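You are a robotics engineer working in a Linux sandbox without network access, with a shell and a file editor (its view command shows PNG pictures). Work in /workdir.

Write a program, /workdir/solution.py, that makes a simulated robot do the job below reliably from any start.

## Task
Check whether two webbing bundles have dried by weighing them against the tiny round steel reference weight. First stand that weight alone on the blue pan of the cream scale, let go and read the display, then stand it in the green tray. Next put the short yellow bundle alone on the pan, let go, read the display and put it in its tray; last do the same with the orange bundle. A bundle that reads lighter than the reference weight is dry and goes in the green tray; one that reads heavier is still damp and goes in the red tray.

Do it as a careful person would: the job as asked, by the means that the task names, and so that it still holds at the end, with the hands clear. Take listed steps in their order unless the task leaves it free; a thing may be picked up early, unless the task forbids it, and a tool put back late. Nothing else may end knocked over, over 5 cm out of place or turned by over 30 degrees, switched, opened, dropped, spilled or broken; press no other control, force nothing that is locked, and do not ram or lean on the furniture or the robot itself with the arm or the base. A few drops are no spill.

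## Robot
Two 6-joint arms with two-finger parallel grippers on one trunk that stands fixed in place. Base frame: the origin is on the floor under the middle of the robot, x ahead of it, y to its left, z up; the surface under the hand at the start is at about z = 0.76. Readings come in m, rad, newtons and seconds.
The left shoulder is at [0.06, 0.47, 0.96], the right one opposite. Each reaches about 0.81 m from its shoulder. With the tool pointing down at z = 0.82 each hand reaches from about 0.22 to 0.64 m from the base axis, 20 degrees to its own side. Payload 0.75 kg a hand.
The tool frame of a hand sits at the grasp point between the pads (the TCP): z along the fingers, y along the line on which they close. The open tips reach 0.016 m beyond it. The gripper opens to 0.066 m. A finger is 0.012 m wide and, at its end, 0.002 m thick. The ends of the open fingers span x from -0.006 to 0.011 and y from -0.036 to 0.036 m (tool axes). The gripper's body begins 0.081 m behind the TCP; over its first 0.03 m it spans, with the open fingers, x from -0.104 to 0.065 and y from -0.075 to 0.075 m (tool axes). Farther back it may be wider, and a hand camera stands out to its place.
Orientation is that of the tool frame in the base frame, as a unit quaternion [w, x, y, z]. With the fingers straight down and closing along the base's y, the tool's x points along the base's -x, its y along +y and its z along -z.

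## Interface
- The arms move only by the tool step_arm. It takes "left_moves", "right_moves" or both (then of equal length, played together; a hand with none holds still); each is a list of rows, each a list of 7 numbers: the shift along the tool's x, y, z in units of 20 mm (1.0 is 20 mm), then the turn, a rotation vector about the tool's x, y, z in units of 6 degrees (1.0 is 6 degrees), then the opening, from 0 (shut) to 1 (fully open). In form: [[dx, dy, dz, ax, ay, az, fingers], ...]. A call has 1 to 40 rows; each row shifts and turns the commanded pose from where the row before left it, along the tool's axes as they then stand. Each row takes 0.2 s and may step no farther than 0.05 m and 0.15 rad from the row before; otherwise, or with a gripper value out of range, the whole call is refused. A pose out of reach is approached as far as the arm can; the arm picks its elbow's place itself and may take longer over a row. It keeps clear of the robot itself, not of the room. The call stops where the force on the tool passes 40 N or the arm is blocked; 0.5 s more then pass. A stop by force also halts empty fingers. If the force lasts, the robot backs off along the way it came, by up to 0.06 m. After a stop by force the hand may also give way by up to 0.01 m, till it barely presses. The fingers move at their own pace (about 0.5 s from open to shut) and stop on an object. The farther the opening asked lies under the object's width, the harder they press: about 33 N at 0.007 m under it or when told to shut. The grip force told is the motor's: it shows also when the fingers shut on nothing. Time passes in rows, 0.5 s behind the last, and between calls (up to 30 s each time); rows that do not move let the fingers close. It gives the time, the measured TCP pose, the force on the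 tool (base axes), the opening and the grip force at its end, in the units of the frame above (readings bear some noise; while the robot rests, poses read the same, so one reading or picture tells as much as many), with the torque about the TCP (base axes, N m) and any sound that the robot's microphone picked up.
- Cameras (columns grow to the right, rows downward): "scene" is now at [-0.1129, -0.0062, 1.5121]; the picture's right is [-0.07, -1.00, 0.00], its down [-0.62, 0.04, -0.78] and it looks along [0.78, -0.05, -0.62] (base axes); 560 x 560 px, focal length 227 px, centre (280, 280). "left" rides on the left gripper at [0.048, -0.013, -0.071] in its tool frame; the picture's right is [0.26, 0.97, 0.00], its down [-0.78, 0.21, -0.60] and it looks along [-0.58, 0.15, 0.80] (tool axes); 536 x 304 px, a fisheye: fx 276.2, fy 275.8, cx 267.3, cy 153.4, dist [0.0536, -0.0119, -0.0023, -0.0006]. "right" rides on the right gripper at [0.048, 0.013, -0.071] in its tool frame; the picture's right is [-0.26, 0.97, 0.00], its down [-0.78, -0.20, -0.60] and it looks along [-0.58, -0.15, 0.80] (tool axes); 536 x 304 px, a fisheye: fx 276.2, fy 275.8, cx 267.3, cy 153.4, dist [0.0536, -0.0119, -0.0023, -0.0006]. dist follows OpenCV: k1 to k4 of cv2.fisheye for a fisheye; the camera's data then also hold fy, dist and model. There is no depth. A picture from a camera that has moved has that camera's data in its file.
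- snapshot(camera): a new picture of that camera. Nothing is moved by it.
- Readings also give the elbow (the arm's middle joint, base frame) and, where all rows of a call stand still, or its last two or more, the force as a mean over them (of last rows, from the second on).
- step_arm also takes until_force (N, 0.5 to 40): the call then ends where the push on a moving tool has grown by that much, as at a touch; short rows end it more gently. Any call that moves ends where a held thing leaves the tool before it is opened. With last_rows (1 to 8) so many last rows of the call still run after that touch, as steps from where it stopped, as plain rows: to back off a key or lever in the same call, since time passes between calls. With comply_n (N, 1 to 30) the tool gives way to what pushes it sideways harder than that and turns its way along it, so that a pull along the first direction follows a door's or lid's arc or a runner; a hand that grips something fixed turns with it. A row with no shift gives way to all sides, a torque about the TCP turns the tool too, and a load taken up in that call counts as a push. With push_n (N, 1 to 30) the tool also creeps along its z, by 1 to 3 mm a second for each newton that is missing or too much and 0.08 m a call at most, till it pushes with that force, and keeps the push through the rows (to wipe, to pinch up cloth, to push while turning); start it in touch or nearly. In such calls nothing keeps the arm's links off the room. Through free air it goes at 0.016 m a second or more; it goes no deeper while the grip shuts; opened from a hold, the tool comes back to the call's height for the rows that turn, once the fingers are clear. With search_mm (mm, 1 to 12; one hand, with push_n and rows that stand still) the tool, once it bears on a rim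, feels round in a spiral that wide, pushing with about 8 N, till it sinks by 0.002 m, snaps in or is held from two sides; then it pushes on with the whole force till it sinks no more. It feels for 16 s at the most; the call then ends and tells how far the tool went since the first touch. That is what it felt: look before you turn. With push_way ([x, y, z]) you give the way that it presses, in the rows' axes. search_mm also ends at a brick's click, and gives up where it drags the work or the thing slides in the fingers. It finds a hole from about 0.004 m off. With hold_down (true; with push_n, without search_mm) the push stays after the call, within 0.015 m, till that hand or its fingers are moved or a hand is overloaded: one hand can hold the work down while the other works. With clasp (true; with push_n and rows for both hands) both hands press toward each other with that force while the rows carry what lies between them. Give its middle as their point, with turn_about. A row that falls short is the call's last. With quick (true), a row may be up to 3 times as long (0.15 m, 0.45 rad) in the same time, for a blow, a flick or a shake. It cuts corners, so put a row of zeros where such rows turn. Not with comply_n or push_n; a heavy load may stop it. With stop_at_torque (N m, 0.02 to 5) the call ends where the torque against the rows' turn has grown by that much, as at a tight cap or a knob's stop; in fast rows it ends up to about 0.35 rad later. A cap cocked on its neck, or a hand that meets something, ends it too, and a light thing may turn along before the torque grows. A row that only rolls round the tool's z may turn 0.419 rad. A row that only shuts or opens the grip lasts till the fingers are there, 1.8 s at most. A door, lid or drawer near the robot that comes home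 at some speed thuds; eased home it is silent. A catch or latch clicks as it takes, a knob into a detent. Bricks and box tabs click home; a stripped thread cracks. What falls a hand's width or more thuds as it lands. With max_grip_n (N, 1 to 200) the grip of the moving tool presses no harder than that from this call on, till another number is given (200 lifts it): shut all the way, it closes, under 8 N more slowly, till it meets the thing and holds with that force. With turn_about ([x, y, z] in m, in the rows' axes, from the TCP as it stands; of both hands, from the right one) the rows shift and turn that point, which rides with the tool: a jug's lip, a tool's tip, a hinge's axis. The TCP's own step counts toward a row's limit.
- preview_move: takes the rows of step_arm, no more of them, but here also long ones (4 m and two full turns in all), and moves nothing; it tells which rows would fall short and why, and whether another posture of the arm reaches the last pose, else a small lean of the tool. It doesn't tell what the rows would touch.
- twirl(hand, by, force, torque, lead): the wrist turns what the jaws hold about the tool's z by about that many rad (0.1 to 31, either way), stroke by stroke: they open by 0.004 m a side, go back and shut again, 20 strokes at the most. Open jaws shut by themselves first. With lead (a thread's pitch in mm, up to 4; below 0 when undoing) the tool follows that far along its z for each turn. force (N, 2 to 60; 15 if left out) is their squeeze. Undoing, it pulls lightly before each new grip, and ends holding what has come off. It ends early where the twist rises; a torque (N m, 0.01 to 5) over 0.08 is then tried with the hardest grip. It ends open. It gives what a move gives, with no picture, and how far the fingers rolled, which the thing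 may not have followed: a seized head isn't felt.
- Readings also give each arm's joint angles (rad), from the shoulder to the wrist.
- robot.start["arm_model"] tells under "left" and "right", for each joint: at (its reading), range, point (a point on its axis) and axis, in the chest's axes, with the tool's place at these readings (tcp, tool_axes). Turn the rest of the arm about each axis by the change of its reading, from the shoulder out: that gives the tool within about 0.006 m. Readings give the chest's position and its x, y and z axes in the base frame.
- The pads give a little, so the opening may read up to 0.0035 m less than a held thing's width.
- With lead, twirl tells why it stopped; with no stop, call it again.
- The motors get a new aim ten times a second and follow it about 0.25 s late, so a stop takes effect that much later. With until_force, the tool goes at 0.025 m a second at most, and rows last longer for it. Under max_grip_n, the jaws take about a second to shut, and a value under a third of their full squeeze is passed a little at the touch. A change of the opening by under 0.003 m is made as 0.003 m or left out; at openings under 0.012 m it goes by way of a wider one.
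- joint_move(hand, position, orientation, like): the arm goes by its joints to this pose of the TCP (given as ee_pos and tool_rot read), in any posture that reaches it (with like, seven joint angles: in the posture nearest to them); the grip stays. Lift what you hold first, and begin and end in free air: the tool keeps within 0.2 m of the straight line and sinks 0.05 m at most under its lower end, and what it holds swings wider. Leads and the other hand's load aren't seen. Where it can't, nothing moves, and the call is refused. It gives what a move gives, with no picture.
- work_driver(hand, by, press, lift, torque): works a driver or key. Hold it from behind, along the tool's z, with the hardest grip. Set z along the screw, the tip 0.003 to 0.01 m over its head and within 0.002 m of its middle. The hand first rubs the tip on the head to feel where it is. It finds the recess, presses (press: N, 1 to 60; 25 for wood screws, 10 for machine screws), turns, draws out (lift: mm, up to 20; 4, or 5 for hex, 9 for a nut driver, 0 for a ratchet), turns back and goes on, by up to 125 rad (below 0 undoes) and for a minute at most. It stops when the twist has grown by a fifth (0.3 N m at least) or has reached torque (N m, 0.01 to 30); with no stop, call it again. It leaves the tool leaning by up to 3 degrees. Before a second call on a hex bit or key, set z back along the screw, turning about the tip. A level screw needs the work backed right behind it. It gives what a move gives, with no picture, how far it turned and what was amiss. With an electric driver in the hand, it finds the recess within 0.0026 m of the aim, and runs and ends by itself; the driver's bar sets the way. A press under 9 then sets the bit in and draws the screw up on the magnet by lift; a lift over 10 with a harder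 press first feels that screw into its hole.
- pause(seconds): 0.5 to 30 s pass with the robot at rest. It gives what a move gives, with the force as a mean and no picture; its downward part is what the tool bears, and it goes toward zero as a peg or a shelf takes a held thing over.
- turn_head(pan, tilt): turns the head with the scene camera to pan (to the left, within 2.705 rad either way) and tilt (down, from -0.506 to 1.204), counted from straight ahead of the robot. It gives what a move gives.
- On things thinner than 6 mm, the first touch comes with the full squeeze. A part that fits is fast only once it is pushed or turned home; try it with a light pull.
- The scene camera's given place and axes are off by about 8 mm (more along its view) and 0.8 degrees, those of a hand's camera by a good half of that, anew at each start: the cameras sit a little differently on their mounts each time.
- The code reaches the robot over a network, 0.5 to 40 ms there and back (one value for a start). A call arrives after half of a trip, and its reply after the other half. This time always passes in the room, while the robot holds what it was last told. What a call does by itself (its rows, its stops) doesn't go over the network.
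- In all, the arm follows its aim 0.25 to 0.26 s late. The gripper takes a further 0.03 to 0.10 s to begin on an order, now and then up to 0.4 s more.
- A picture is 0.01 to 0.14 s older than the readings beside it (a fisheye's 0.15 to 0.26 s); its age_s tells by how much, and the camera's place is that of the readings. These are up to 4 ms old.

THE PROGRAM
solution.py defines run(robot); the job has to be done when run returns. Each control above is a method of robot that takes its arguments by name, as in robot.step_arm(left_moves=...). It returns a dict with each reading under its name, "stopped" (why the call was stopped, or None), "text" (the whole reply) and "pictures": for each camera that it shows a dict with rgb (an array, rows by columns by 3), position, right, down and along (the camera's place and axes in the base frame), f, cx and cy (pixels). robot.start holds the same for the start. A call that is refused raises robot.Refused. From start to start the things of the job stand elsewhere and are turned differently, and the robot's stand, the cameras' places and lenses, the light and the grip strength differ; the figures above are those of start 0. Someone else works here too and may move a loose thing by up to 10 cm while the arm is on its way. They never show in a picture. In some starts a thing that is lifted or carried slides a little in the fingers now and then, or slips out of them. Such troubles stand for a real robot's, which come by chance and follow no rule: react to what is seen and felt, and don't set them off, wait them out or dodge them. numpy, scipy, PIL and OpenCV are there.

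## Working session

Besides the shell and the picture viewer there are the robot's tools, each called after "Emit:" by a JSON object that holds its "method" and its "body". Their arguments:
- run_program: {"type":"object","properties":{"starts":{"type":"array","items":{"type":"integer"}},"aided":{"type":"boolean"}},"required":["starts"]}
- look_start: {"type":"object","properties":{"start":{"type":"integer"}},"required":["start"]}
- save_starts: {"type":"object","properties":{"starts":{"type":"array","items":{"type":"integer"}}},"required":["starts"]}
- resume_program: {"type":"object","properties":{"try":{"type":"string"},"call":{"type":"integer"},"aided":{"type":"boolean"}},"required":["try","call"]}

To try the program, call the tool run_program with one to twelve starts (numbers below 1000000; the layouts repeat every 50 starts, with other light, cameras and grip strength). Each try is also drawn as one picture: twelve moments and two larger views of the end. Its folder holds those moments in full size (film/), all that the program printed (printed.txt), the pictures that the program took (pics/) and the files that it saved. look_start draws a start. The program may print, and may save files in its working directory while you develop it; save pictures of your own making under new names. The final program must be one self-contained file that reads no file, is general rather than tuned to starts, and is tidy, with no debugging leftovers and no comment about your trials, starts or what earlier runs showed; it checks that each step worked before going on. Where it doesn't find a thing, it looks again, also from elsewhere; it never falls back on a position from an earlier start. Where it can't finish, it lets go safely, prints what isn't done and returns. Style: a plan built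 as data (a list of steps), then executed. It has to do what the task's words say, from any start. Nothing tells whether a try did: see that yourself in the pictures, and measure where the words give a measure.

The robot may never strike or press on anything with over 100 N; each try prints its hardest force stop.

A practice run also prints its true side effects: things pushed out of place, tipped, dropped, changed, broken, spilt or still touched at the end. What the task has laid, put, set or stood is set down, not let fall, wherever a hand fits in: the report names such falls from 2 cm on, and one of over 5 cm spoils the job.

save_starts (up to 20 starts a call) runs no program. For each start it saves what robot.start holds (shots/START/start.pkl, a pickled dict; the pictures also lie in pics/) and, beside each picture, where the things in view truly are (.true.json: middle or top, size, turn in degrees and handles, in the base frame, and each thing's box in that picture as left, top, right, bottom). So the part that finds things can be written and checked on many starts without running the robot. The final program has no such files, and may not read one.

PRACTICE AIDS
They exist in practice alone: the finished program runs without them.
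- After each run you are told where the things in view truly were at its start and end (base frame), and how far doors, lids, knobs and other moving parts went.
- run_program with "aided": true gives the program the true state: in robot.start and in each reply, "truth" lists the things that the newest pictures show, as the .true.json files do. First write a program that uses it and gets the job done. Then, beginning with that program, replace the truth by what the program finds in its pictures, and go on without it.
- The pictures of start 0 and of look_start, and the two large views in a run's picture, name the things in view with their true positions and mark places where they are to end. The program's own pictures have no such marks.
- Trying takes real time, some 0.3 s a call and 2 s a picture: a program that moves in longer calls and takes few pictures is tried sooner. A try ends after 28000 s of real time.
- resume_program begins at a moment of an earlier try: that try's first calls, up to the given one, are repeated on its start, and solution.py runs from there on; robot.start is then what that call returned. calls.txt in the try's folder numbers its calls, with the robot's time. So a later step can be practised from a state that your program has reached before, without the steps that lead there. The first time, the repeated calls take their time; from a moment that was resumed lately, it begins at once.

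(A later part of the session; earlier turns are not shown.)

Emit:
{"method": "run_program", "body": {"starts": [13003,14006,15009,16010,17016,18019,19021,20032,21043,22047]}}

```text
start 13003: the program ran to its end; ended at 465 s after 266 calls; force stops 0; side effects: none; picture: runs/031_start13003/film.png
truly, at the start (base frame, m): check weight middle [0.357, -0.461, 0.78], turned -13.0 degrees; counting scale pan top [0.58, 0.042, 0.864], turned -90.0 degrees; green pass tray top [0.45, -0.28, 0.764], turned 90.0 degrees; webbing bundle middle [0.475, -0.455, 0.772], turned 170.0 degrees; webbing bundle middle [0.324, 0.341, 0.775], turned -100.0 degrees; red reject tray top [0.52, 0.33, 0.764], turned 90.0 degrees; counting scale tare button middle [0.383, -0.048, 0.829], slid to -0.0 (shut 0.0, open 0.004); pass tray middle [0.45, -0.28, 0.79], turned 90.0 degrees; counting scale middle [0.525, 0.042, 0.812], turned -90.0 degrees; webbing bundle middle [0.679, -0.28, 0.864], turned 92.0 degrees; reject tray middle [0.52, 0.33, 0.79], turned 90.0 degrees
truly, at the end (base frame, m): check weight middle [0.441, -0.205, 0.784], turned 18.0 degrees; counting scale pan top [0.58, 0.043, 0.864], turned -90.0 degrees; green pass tray top [0.453, -0.278, 0.764], turned 90.0 degrees; webbing bundle middle [0.465, -0.263, 0.776], turned -136.0 degrees; webbing bundle middle [0.533, 0.327, 0.779], turned 91.0 degrees; red reject tray top [0.523, 0.329, 0.764], turned 90.0 degrees; pass tray middle [0.453, -0.278, 0.79], turned 90.0 degrees; reject tray middle [0.523, 0.329, 0.79], turned 90.0 degrees
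truly, parts that move: counting scale tare button slides from 0 (shut) to 4 (open) mm: -0 at the start, -0 to -0 on the way, -0 at the end
weight: set down, scale
weight: reads 100 g
weight: set down, green
yellow: set down, scale
yellow: reads 72 g
yellow: set down, green
orange: set down, scale
orange: reads 160 g
orange: set down, red
Done: weight in the green tray, yellow in the green tray, orange in the red tray

start 14006: the program ran to its end; ended at 453 s after 256 calls; force stops 0; side effects: none; picture: runs/031_start14006/film.png
truly, at the start (base frame, m): check weight middle [0.335, -0.476, 0.78], turned -60.0 degrees; counting scale pan top [0.58, 0.043, 0.864], turned -90.0 degrees; green pass tray top [0.45, -0.28, 0.764], turned 90.0 degrees; webbing bundle middle [0.449, -0.46, 0.772], turned -10.0 degrees; webbing bundle middle [0.351, 0.361, 0.775], turned 81.0 degrees; red reject tray top [0.52, 0.33, 0.764], turned 90.0 degrees; counting scale tare button middle [0.383, -0.047, 0.829], slid to -0.0 (shut 0.0, open 0.004); counting scale middle [0.525, 0.043, 0.812], turned -90.0 degrees; pass tray middle [0.45, -0.28, 0.79], turned 90.0 degrees; reject tray middle [0.52, 0.33, 0.79], turned 90.0 degrees; webbing bundle middle [0.679, -0.28, 0.864], turned 92.0 degrees
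truly, at the end (base frame, m): check weight middle [0.46, -0.201, 0.784], turned -26.0 degrees; counting scale pan top [0.58, 0.043, 0.864], turned -90.0 degrees; green pass tray top [0.452, -0.278, 0.764], turned 90.0 degrees; webbing bundle middle [0.424, -0.267, 0.776], turned 119.0 degrees; webbing bundle middle [0.532, 0.318, 0.779], turned -91.0 degrees; red reject tray top [0.521, 0.33, 0.764], turned 90.0 degrees; pass tray middle [0.452, -0.278, 0.79], turned 90.0 degrees; reject tray middle [0.521, 0.33, 0.79], turned 90.0 degrees
truly, parts that move: counting scale tare button slides from 0 (shut) to 4 (open) mm: -0 at the start, -0 to -0 on the way, -0 at the end
weight: set down, scale
weight: reads 100 g
weight: set down, green
yellow: set down, scale
yellow: reads 72 g
yellow: set down, green
orange: set down, scale
orange: reads 160 g
orange: set down, red
Done: weight in the green tray, yellow in the green tray, orange in the red tray

start 15009: the program ran to its end; ended at 473 s after 266 calls; force stops 0; side effects: none; picture: runs/031_start15009/film.png
truly, at the start (base frame, m): check weight middle [0.397, -0.499, 0.78], turned 85.0 degrees; counting scale pan top [0.58, 0.043, 0.864], turned -90.0 degrees; green pass tray top [0.45, -0.28, 0.764], turned 90.0 degrees; webbing bundle middle [0.512, -0.492, 0.772], turned -85.0 degrees; webbing bundle middle [0.314, 0.389, 0.775], turned -89.0 degrees; red reject tray top [0.52, 0.33, 0.764], turned 90.0 degrees; counting scale tare button middle [0.383, -0.047, 0.829], slid to -0.0 (shut 0.0, open 0.004); counting scale middle [0.525, 0.043, 0.812], turned -90.0 degrees; pass tray middle [0.45, -0.28, 0.79], turned 90.0 degrees; webbing bundle middle [0.679, -0.28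, 0.864], turned 92.0 degrees; reject tray middle [0.52, 0.33, 0.79], turned 90.0 degrees; webbing bundle middle [0.679, -0.28, 0.784], turned 90.0 degrees
truly, at the end (base frame, m): check weight middle [0.459, -0.199, 0.784], turned 115.0 degrees; counting scale pan top [0.58, 0.043, 0.864], turned -90.0 degrees; green pass tray top [0.455, -0.276, 0.764], turned 90.0 degrees; webbing bundle middle [0.418, -0.259, 0.776], turned 104.0 degrees; webbing bundle middle [0.544, 0.325, 0.779], turned 90.0 degrees; red reject tray top [0.521, 0.329, 0.764], turned 90.0 degrees; pass tray middle [0.455, -0.276, 0.79], turned 90.0 degrees; reject tray middle [0.521, 0.329, 0.79], turned 90.0 degrees
truly, parts that move: counting scale tare button slides from 0 (shut) to 4 (open) mm: -0 at the start, -0 to -0 on the way, -0 at the end
weight: set down, scale
weight: reads 100 g
weight: set down, green
yellow: set down, scale
yellow: reads 72 g
yellow: set down, green
orange: set down, scale
orange: reads 160 g
orange: set down, red
Done: weight in the green tray, yellow in the green tray, orange in the red tray

start 16010: the program ran to its end; ended at 635 s after 343 calls; force stops 3, the hardest at 40 N; side effects: none; picture: runs/031_start16010/film.png
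truly, at the start (base frame, m): check weight middle [0.368, -0.468, 0.78], turned 126.0 degrees; counting scale pan top [0.58, 0.042, 0.864], turned -90.0 degrees; green pass tray top [0.45, -0.28, 0.764], turned 90.0 degrees; webbing bundle middle [0.493, -0.5, 0.772], turned 93.0 degrees; webbing bundle middle [0.352, 0.334, 0.775], turned -95.0 degrees; red reject tray top [0.52, 0.33, 0.764], turned 90.0 degrees; counting scale tare button middle [0.383, -0.048, 0.829], slid to -0.0 (shut 0.0, open 0.004); pass tray middle [0.45, -0.28, 0.79], turned 90.0 degrees; counting scale middle [0.525, 0.042, 0.812], turned -90.0 degrees
truly, at the end (base frame, m): check weight middle [0.421, -0.205, 0.784], turned 111.0 degrees; counting scale pan top [0.58, 0.043, 0.864], turned -90.0 degrees; green pass tray top [0.452, -0.278, 0.764], turned 90.0 degrees; webbing bundle middle [0.468, -0.257, 0.776], turned -120.0 degrees; webbing bundle middle [0.537, 0.328, 0.779], turned 89.0 degrees; red reject tray top [0.521, 0.33, 0.764], turned 90.0 degrees; pass tray middle [0.452, -0.278, 0.79], turned 90.0 degrees; reject tray middle [0.521, 0.33, 0.79], turned 90.0 degrees
truly, parts that move: counting scale tare button slides from 0 (shut) to 4 (open) mm: -0 at the start, -0 to -0 on the way, -0 at the end
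weight: set down, scale
weight: reads 100 g
setback: the left arm stopped: stopped in row 4 (left hand): the force on the tool passed its limit at 40 N (the readings are from after the stop); the commanded pose is now the measured one
setback: the left arm stopped: stopped in row 3 (left hand): the force on the tool passed its limit at 40 N (the readings are from after the stop); the commanded pose is now the measured one
setback: the left arm stopped: stopped in row 8 (left hand): the force on the tool passed its limit at 40 N (the readings are from after the stop); the commanded pose is now the measured one
weight: set down, green
yellow: set down, scale
yellow: reads 72 g
yellow: set down, green
orange: set down, scale
orange: reads 160 g
orange: set down, red
Done: weight in the green tray, yellow in the green tray, orange in the red tray

start 17016: the program ran to its end; ended at 643 s after 362 calls; force stops 0; side effects: none; picture: runs/031_start17016/film.png
truly, at the start (base frame, m): check weight middle [0.338, -0.485, 0.78], turned -78.0 degrees; counting scale pan top [0.58, -0.007, 0.864], turned -90.0 degrees; green pass tray top [0.45, -0.33, 0.764], turned 90.0 degrees; webbing bundle middle [0.493, -0.55, 0.772], turned 89.0 degrees; webbing bundle middle [0.35, 0.27, 0.775], turned 90.0 degrees; red reject tray top [0.52, 0.28, 0.764], turned 90.0 degrees; counting scale tare button middle [0.383, -0.097, 0.829], slid to -0.0 (shut 0.0, open 0.004); counting scale middle [0.525, -0.007, 0.812], turned -90.0 degrees; reject tray middle [0.52, 0.28, 0.79], turned 90.0 degrees; pass tray middle [0.45, -0.33, 0.79], turned 90.0 degrees
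truly, at the end (base frame, m): check weight middle [0.449, -0.251, 0.784], turned -71.0 degrees; counting scale pan top [0.58, -0.007, 0.864], turned -90.0 degrees; green pass tray top [0.456, -0.327, 0.764], turned 90.0 degrees; webbing bundle middle [0.453, -0.371, 0.776], turned -15.0 degrees; webbing bundle middle [0.554, 0.283, 0.779], turned 91.0 degrees; red reject tray top [0.525, 0.279, 0.764], turned 90.0 degrees; pass tray middle [0.456, -0.327, 0.79], turned 90.0 degrees; reject tray middle [0.525, 0.279, 0.79], turned 90.0 degrees; counting scale tare button middle [0.383, -0.097, 0.829], slid to -0.0 (shut 0.0, open 0.004)
truly, parts that move: counting scale tare button slides from 0 (shut) to 4 (open) mm: -0 at the start, -0 to -0 on the way, -0 at the end
weight: set down, scale
weight: reads 100 g
weight: set down, green
yellow: set down, scale
yellow: reads 72 g
yellow: set down, green
orange: set down, scale
orange: reads 160 g
setback: orange has slipped out of the fingers
setback: orange has slipped out of the fingers
setback: orange has shifted in the fingers on its way down
orange: set down, red
Done: weight in the green tray, yellow in the green tray, orange in the red tray

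start 18019: the program ran to its end; ended at 471 s after 269 calls; force stops 0; side effects: none; picture: runs/031_start18019/film.png
truly, at the start (base frame, m): check weight middle [0.368, -0.549, 0.78], turned 40.0 degrees; counting scale pan top [0.58, -0.008, 0.864], turned -90.0 degrees; green pass tray top [0.45, -0.33, 0.764], turned 90.0 degrees; webbing bundle middle [0.478, -0.542, 0.772], turned 87.0 degrees; webbing bundle middle [0.338, 0.263, 0.775], turned -75.0 degrees; red reject tray top [0.52, 0.28, 0.764], turned 90.0 degrees; counting scale tare button middle [0.383, -0.098, 0.829], slid to -0.0 (shut 0.0, open 0.004); pass tray middle [0.45, -0.33, 0.79], turned 90.0 degrees; counting scale middle [0.525, -0.008, 0.812], turned -90.0 degrees; webbing bundle middle [0.679, -0.33, 0.864], turned 92.0 degrees; webbing bundle middle [0.649, -0.635, 0.864], turned 88.0 degrees; webbing bundle middle [0.679, -0.33, 0.784], turned 90.0 degrees; reject tray middle [0.52, 0.28, 0.79], turned 90.0 degrees; webbing bundle middle [0.649, -0.635, 0.784], turned 92.0 degrees
truly, at the end (base frame, m): check weight middle [0.425, -0.253, 0.784], turned 82.0 degrees; counting scale pan top [0.58, -0.007, 0.864], turned -90.0 degrees; green pass tray top [0.452, -0.329, 0.764], turned 90.0 degrees; webbing bundle middle [0.469, -0.378, 0.776], turned -31.0 degrees; webbing bundle middle [0.552, 0.278, 0.779], turned -91.0 degrees; red reject tray top [0.523, 0.279, 0.764], turned 90.0 degrees; pass tray middle [0.452, -0.329, 0.79], turned 90.0 degrees; reject tray middle [0.523, 0.279, 0.79], turned 90.0 degrees; counting scale tare button middle [0.383, -0.097, 0.829], slid to -0.0 (shut 0.0, open 0.004)
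truly, parts that move: counting scale tare button slides from 0 (shut) to 4 (open) mm: -0 at the start, -0 to -0 on the way, -0 at the end
weight: set down, scale
weight: reads 100 g
weight: set down, green
yellow: set down, scale
yellow: reads 72 g
yellow: set down, green
orange: set down, scale
orange: reads 160 g
orange: set down, red
Done: weight in the green tray, yellow in the green tray, orange in the red tray

start 19021: the program ran to its end; ended at 467 s after 261 calls; force stops 0; side effects: none; picture: runs/031_start19021/film.png
truly, at the start (base frame, m): check weight middle [0.352, -0.394, 0.78], turned -86.0 degrees; counting scale pan top [0.58, 0.092, 0.864], turned -90.0 degrees; green pass tray top [0.45, -0.23, 0.764], turned 90.0 degrees; webbing bundle middle [0.471, -0.445, 0.772], turned -146.0 degrees; webbing bundle middle [0.35, 0.37, 0.775], turned 90.0 degrees; red reject tray top [0.52, 0.38, 0.764], turned 90.0 degrees; counting scale tare button middle [0.383, 0.002, 0.829], slid to -0.0 (shut 0.0, open 0.004); counting scale middle [0.525, 0.092, 0.812], turned -90.0 degrees; pass tray middle [0.45, -0.23, 0.79], turned 90.0 degrees; reject tray middle [0.52, 0.38, 0.79], turned 90.0 degrees; webbing bundle middle [0.679, -0.23, 0.864], turned 92.0 degrees
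truly, at the end (base frame, m): check weight middle [0.429, -0.154, 0.784], turned -84.0 degrees; counting scale pan top [0.58, 0.093, 0.864], turned -90.0 degrees; green pass tray top [0.451, -0.229, 0.764], turned 90.0 degrees; webbing bundle middle [0.477, -0.197, 0.776], turned -122.0 degrees; webbing bundle middle [0.537, 0.382, 0.779], turned 90.0 degrees; red reject tray top [0.522, 0.379, 0.764], turned 90.0 degrees; pass tray middle [0.451, -0.229, 0.79], turned 90.0 degrees; reject tray middle [0.522, 0.379, 0.79], turned 90.0 degrees
truly, parts that move: counting scale tare button slides from 0 (shut) to 4 (open) mm: -0 at the start, -0 to -0 on the way, -0 at the end
weight: set down, scale
weight: reads 100 g
weight: set down, green
yellow: set down, scale
yellow: reads 72 g
yellow: set down, green
orange: set down, scale
orange: reads 160 g
orange: set down, red
Done: weight in the green tray, yellow in the green tray, orange in the red tray

start 20032: the program ran to its end; ended at 469 s after 268 calls; force stops 0; side effects: none; picture: runs/031_start20032/film.png
truly, at the start (base frame, m): check weight middle [0.351, -0.496, 0.78], turned 59.0 degrees; counting scale pan top [0.58, 0.042, 0.864], turned -90.0 degrees; green pass tray top [0.45, -0.28, 0.764], turned 90.0 degrees; webbing bundle middle [0.479, -0.495, 0.772], turned 114.0 degrees; webbing bundle middle [0.35, 0.32, 0.775], turned 90.0 degrees; red reject tray top [0.52, 0.33, 0.764], turned 90.0 degrees; counting scale tare button middle [0.383, -0.048, 0.829], slid to -0.0 (shut 0.0, open 0.004); counting scale middle [0.525, 0.042, 0.812], turned -90.0 degrees; pass tray middle [0.45, -0.28, 0.79], turned 90.0 degrees; reject tray middle [0.52, 0.33,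 0.79], turned 90.0 degrees
truly, at the end (base frame, m): check weight middle [0.442, -0.203, 0.784], turned 77.0 degrees; counting scale pan top [0.58, 0.043, 0.864], turned -90.0 degrees; green pass tray top [0.452, -0.278, 0.764], turned 90.0 degrees; webbing bundle middle [0.468, -0.301, 0.776], turned 135.0 degrees; webbing bundle middle [0.541, 0.32, 0.779], turned -90.0 degrees; red reject tray top [0.521, 0.329, 0.764], turned 90.0 degrees; pass tray middle [0.452, -0.278, 0.79], turned 90.0 degrees; reject tray middle [0.521, 0.329, 0.79], turned 90.0 degrees
truly, parts that move: counting scale tare button slides from 0 (shut) to 4 (open) mm: -0 at the start, -0 to -0 on the way, -0 at the end
weight: set down, scale
weight: reads 100 g
weight: set down, green
yellow: set down, scale
yellow: reads 72 g
yellow: set down, green
orange: set down, scale
orange: reads 160 g
orange: set down, red
Done: weight in the green tray, yellow in the green tray, orange in the red tray

start 21043: the program ran to its end; ended at 737 s after 365 calls; force stops 0; side effects: none; picture: runs/031_start21043/film.png
truly, at the start (base frame, m): check weight middle [0.322, -0.419, 0.78], turned -168.0 degrees; counting scale pan top [0.58, 0.092, 0.864], turned -90.0 degrees; green pass tray top [0.45, -0.23, 0.764], turned 90.0 degrees; webbing bundle middle [0.479, -0.441, 0.772], turned 121.0 degrees; webbing bundle middle [0.318, 0.397, 0.775], turned 92.0 degrees; red reject tray top [0.52, 0.38, 0.764], turned 90.0 degrees; counting scale tare button middle [0.383, 0.002, 0.829], slid to -0.0 (shut 0.0, open 0.004); counting scale middle [0.525, 0.092, 0.812], turned -90.0 degrees; pass tray middle [0.45, -0.23, 0.79], turned 90.0 degrees; webbing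 bundle middle [0.679, -0.23, 0.864], turned 92.0 degrees; reject tray middle [0.52, 0.38, 0.79], turned 90.0 degrees
truly, at the end (base frame, m): check weight middle [0.427, -0.154, 0.784], turned -172.0 degrees; counting scale pan top [0.58, 0.093, 0.864], turned -90.0 degrees; green pass tray top [0.453, -0.228, 0.764], turned 90.0 degrees; webbing bundle middle [0.472, -0.191, 0.776], turned 44.0 degrees; webbing bundle middle [0.537, 0.381, 0.779], turned 90.0 degrees; red reject tray top [0.522, 0.379, 0.764], turned 90.0 degrees; reject tray middle [0.522, 0.379, 0.79], turned 90.0 degrees; pass tray middle [0.453, -0.228, 0.79], turned 90.0 degrees; webbing bundle middle [0.649, -0.535, 0.864], turned 88.0 degrees; block weight middle [0.39, -0.75, 0.81], turned 90.0 degrees
truly, parts that move: counting scale tare button slides from 0 (shut) to 4 (open) mm: -0 at the start, -0 to -0 on the way, -0 at the end
weight: set down, scale
weight: reads 100 g
weight: set down, green
setback: yellow is not seen where it was
setback: yellow is not seen where it was
setback: yellow is not seen where it was
setback: yellow is not seen where it was
setback: yellow is not seen where it was
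yellow: set down, scale
yellow: reads 72 g
yellow: set down, green
orange: set down, scale
orange: reads 160 g
orange: set down, red
Done: weight in the green tray, yellow in the green tray, orange in the red tray

start 22047: the program ran to its end; ended at 452 s after 258 calls; force stops 0; side effects: none; picture: runs/031_start22047/film.png
truly, at the start (base frame, m): check weight middle [0.311, -0.459, 0.78], turned -30.0 degrees; counting scale pan top [0.58, 0.042, 0.864], turned -90.0 degrees; green pass tray top [0.45, -0.28, 0.764], turned 90.0 degrees; webbing bundle middle [0.475, -0.455, 0.772], turned 170.0 degrees; webbing bundle middle [0.35, 0.32, 0.775], turned 90.0 degrees; red reject tray top [0.52, 0.33, 0.764], turned 90.0 degrees; counting scale tare button middle [0.383, -0.048, 0.829], slid to -0.0 (shut 0.0, open 0.004); counting scale middle [0.525, 0.042, 0.812], turned -90.0 degrees; pass tray middle [0.45, -0.28, 0.79], turned 90.0 degrees; webbing bundle middle [0.679, -0.28, 0.864], turned 92.0 degrees; reject tray middle [0.52, 0.33, 0.79], turned 90.0 degrees; webbing bundle middle [0.679, -0.28, 0.784], turned 90.0 degrees; webbing bundle middle [0.649, -0.585, 0.864], turned 88.0 degrees
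truly, at the end (base frame, m): check weight middle [0.458, -0.201, 0.784], turned -28.0 degrees; counting scale pan top [0.58, 0.042, 0.864], turned -90.0 degrees; green pass tray top [0.453, -0.279, 0.764], turned 90.0 degrees; webbing bundle middle [0.466, -0.306, 0.776], turned 136.0 degrees; webbing bundle middle [0.537, 0.337, 0.779], turned 91.0 degrees; red reject tray top [0.522, 0.329, 0.764], turned 90.0 degrees; pass tray middle [0.453, -0.279, 0.79], turned 90.0 degrees; reject tray middle [0.522, 0.329, 0.79], turned 90.0 degrees
truly, parts that move: counting scale tare button slides from 0 (shut) to 4 (open) mm: -0 at the start, -0 to -0 on the way, -0 at the end
weight: set down, scale
weight: reads 100 g
weight: set down, green
yellow: set down, scale
yellow: reads 72 g
yellow: set down, green
orange: set down, scale
orange: reads 160 g
orange: set down, red
Done: weight in the green tray, yellow in the green tray, orange in the red tray
```

```bash
cd /workdir; md5sum solution.py; python - <<'P'
import cv2,glob,numpy as np,os,json
rows=[]
for s,(a,b) in {'16010':(15,36),'17016':(63,91),'21043':(29,64)}.items():
    F=sorted(glob.glob(f'runs/031_start{s}/pics/*.png'))[a:b]; T=[]
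    for f in F:
        t=cv2.resize(cv2.imread(f),(240,136),interpolation=cv2.INTER_AREA); cv2.putText(t,s+' '+os.path.basename(f)[:5],(3,14),0,.5,(0,0,255),2); T.append(t)
    rows+=[np.hstack(T[i:i+7]) for i in range(0,len(T)-6,7)]
cv2.imwrite('v/setbacks.png',np.vstack(rows))
ims=[]
for r in sorted(glob.glob('runs/031_*')):
    im=cv2.imread(sorted(glob.glob(r+'/film/*.png'))[-1]); h,w=im.shape[:2]
    c=cv2.resize(im[int(.3*h):int(.57*h),int(.24*w):int(.82*w)],(336,156),interpolation=cv2.INTER_CUBIC)
    cv2.putText(c,r.split('start')[1],(4,16),0,.55,(0,255,255),2); ims.append(c)
cv2.imwrite('v/ends.png',np.vstack([np.hstack(ims[i:i+5]) for i in (0,5)]))
P
awk '$1>=72 && $1<=125' runs/031_start16010/calls.txt | grep -n -i "joint_move\|stop\|force" | cut -c1-120
```

```text
4d00d913dbdda9e0b3cbecf5f585738c  solution.py
9:80 148.5 s joint_move
36:107 214.9 s joint_move
```

View /workdir/v/setbacks.png

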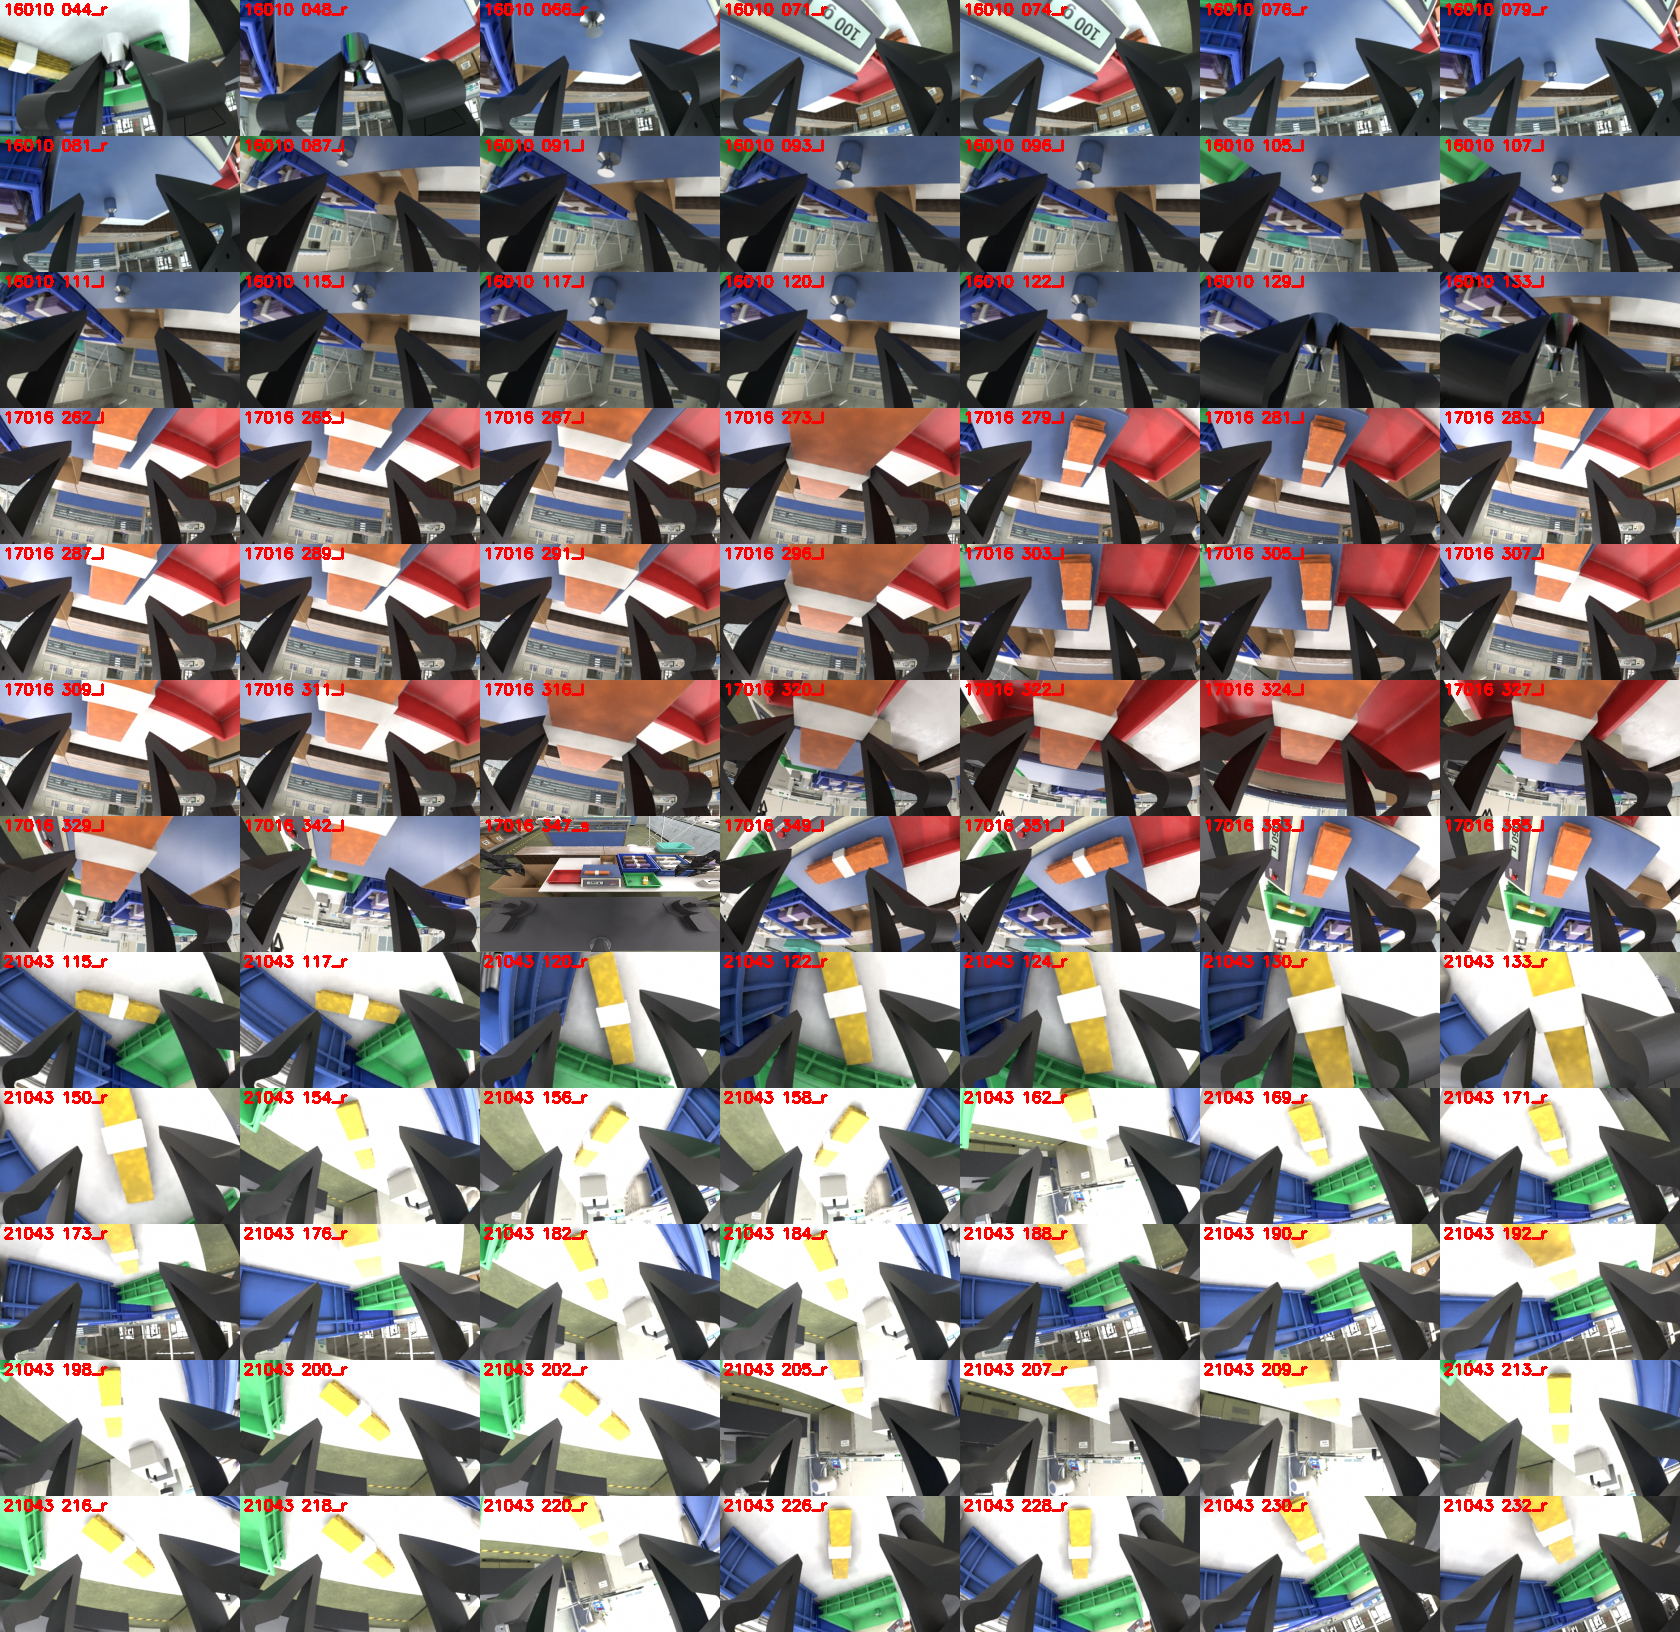

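View /workdir/v/ends.png

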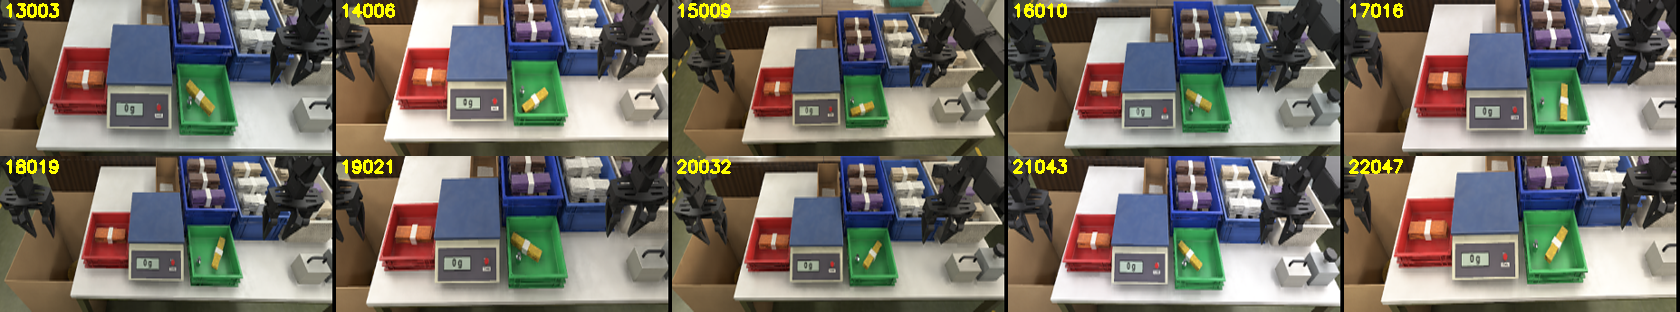

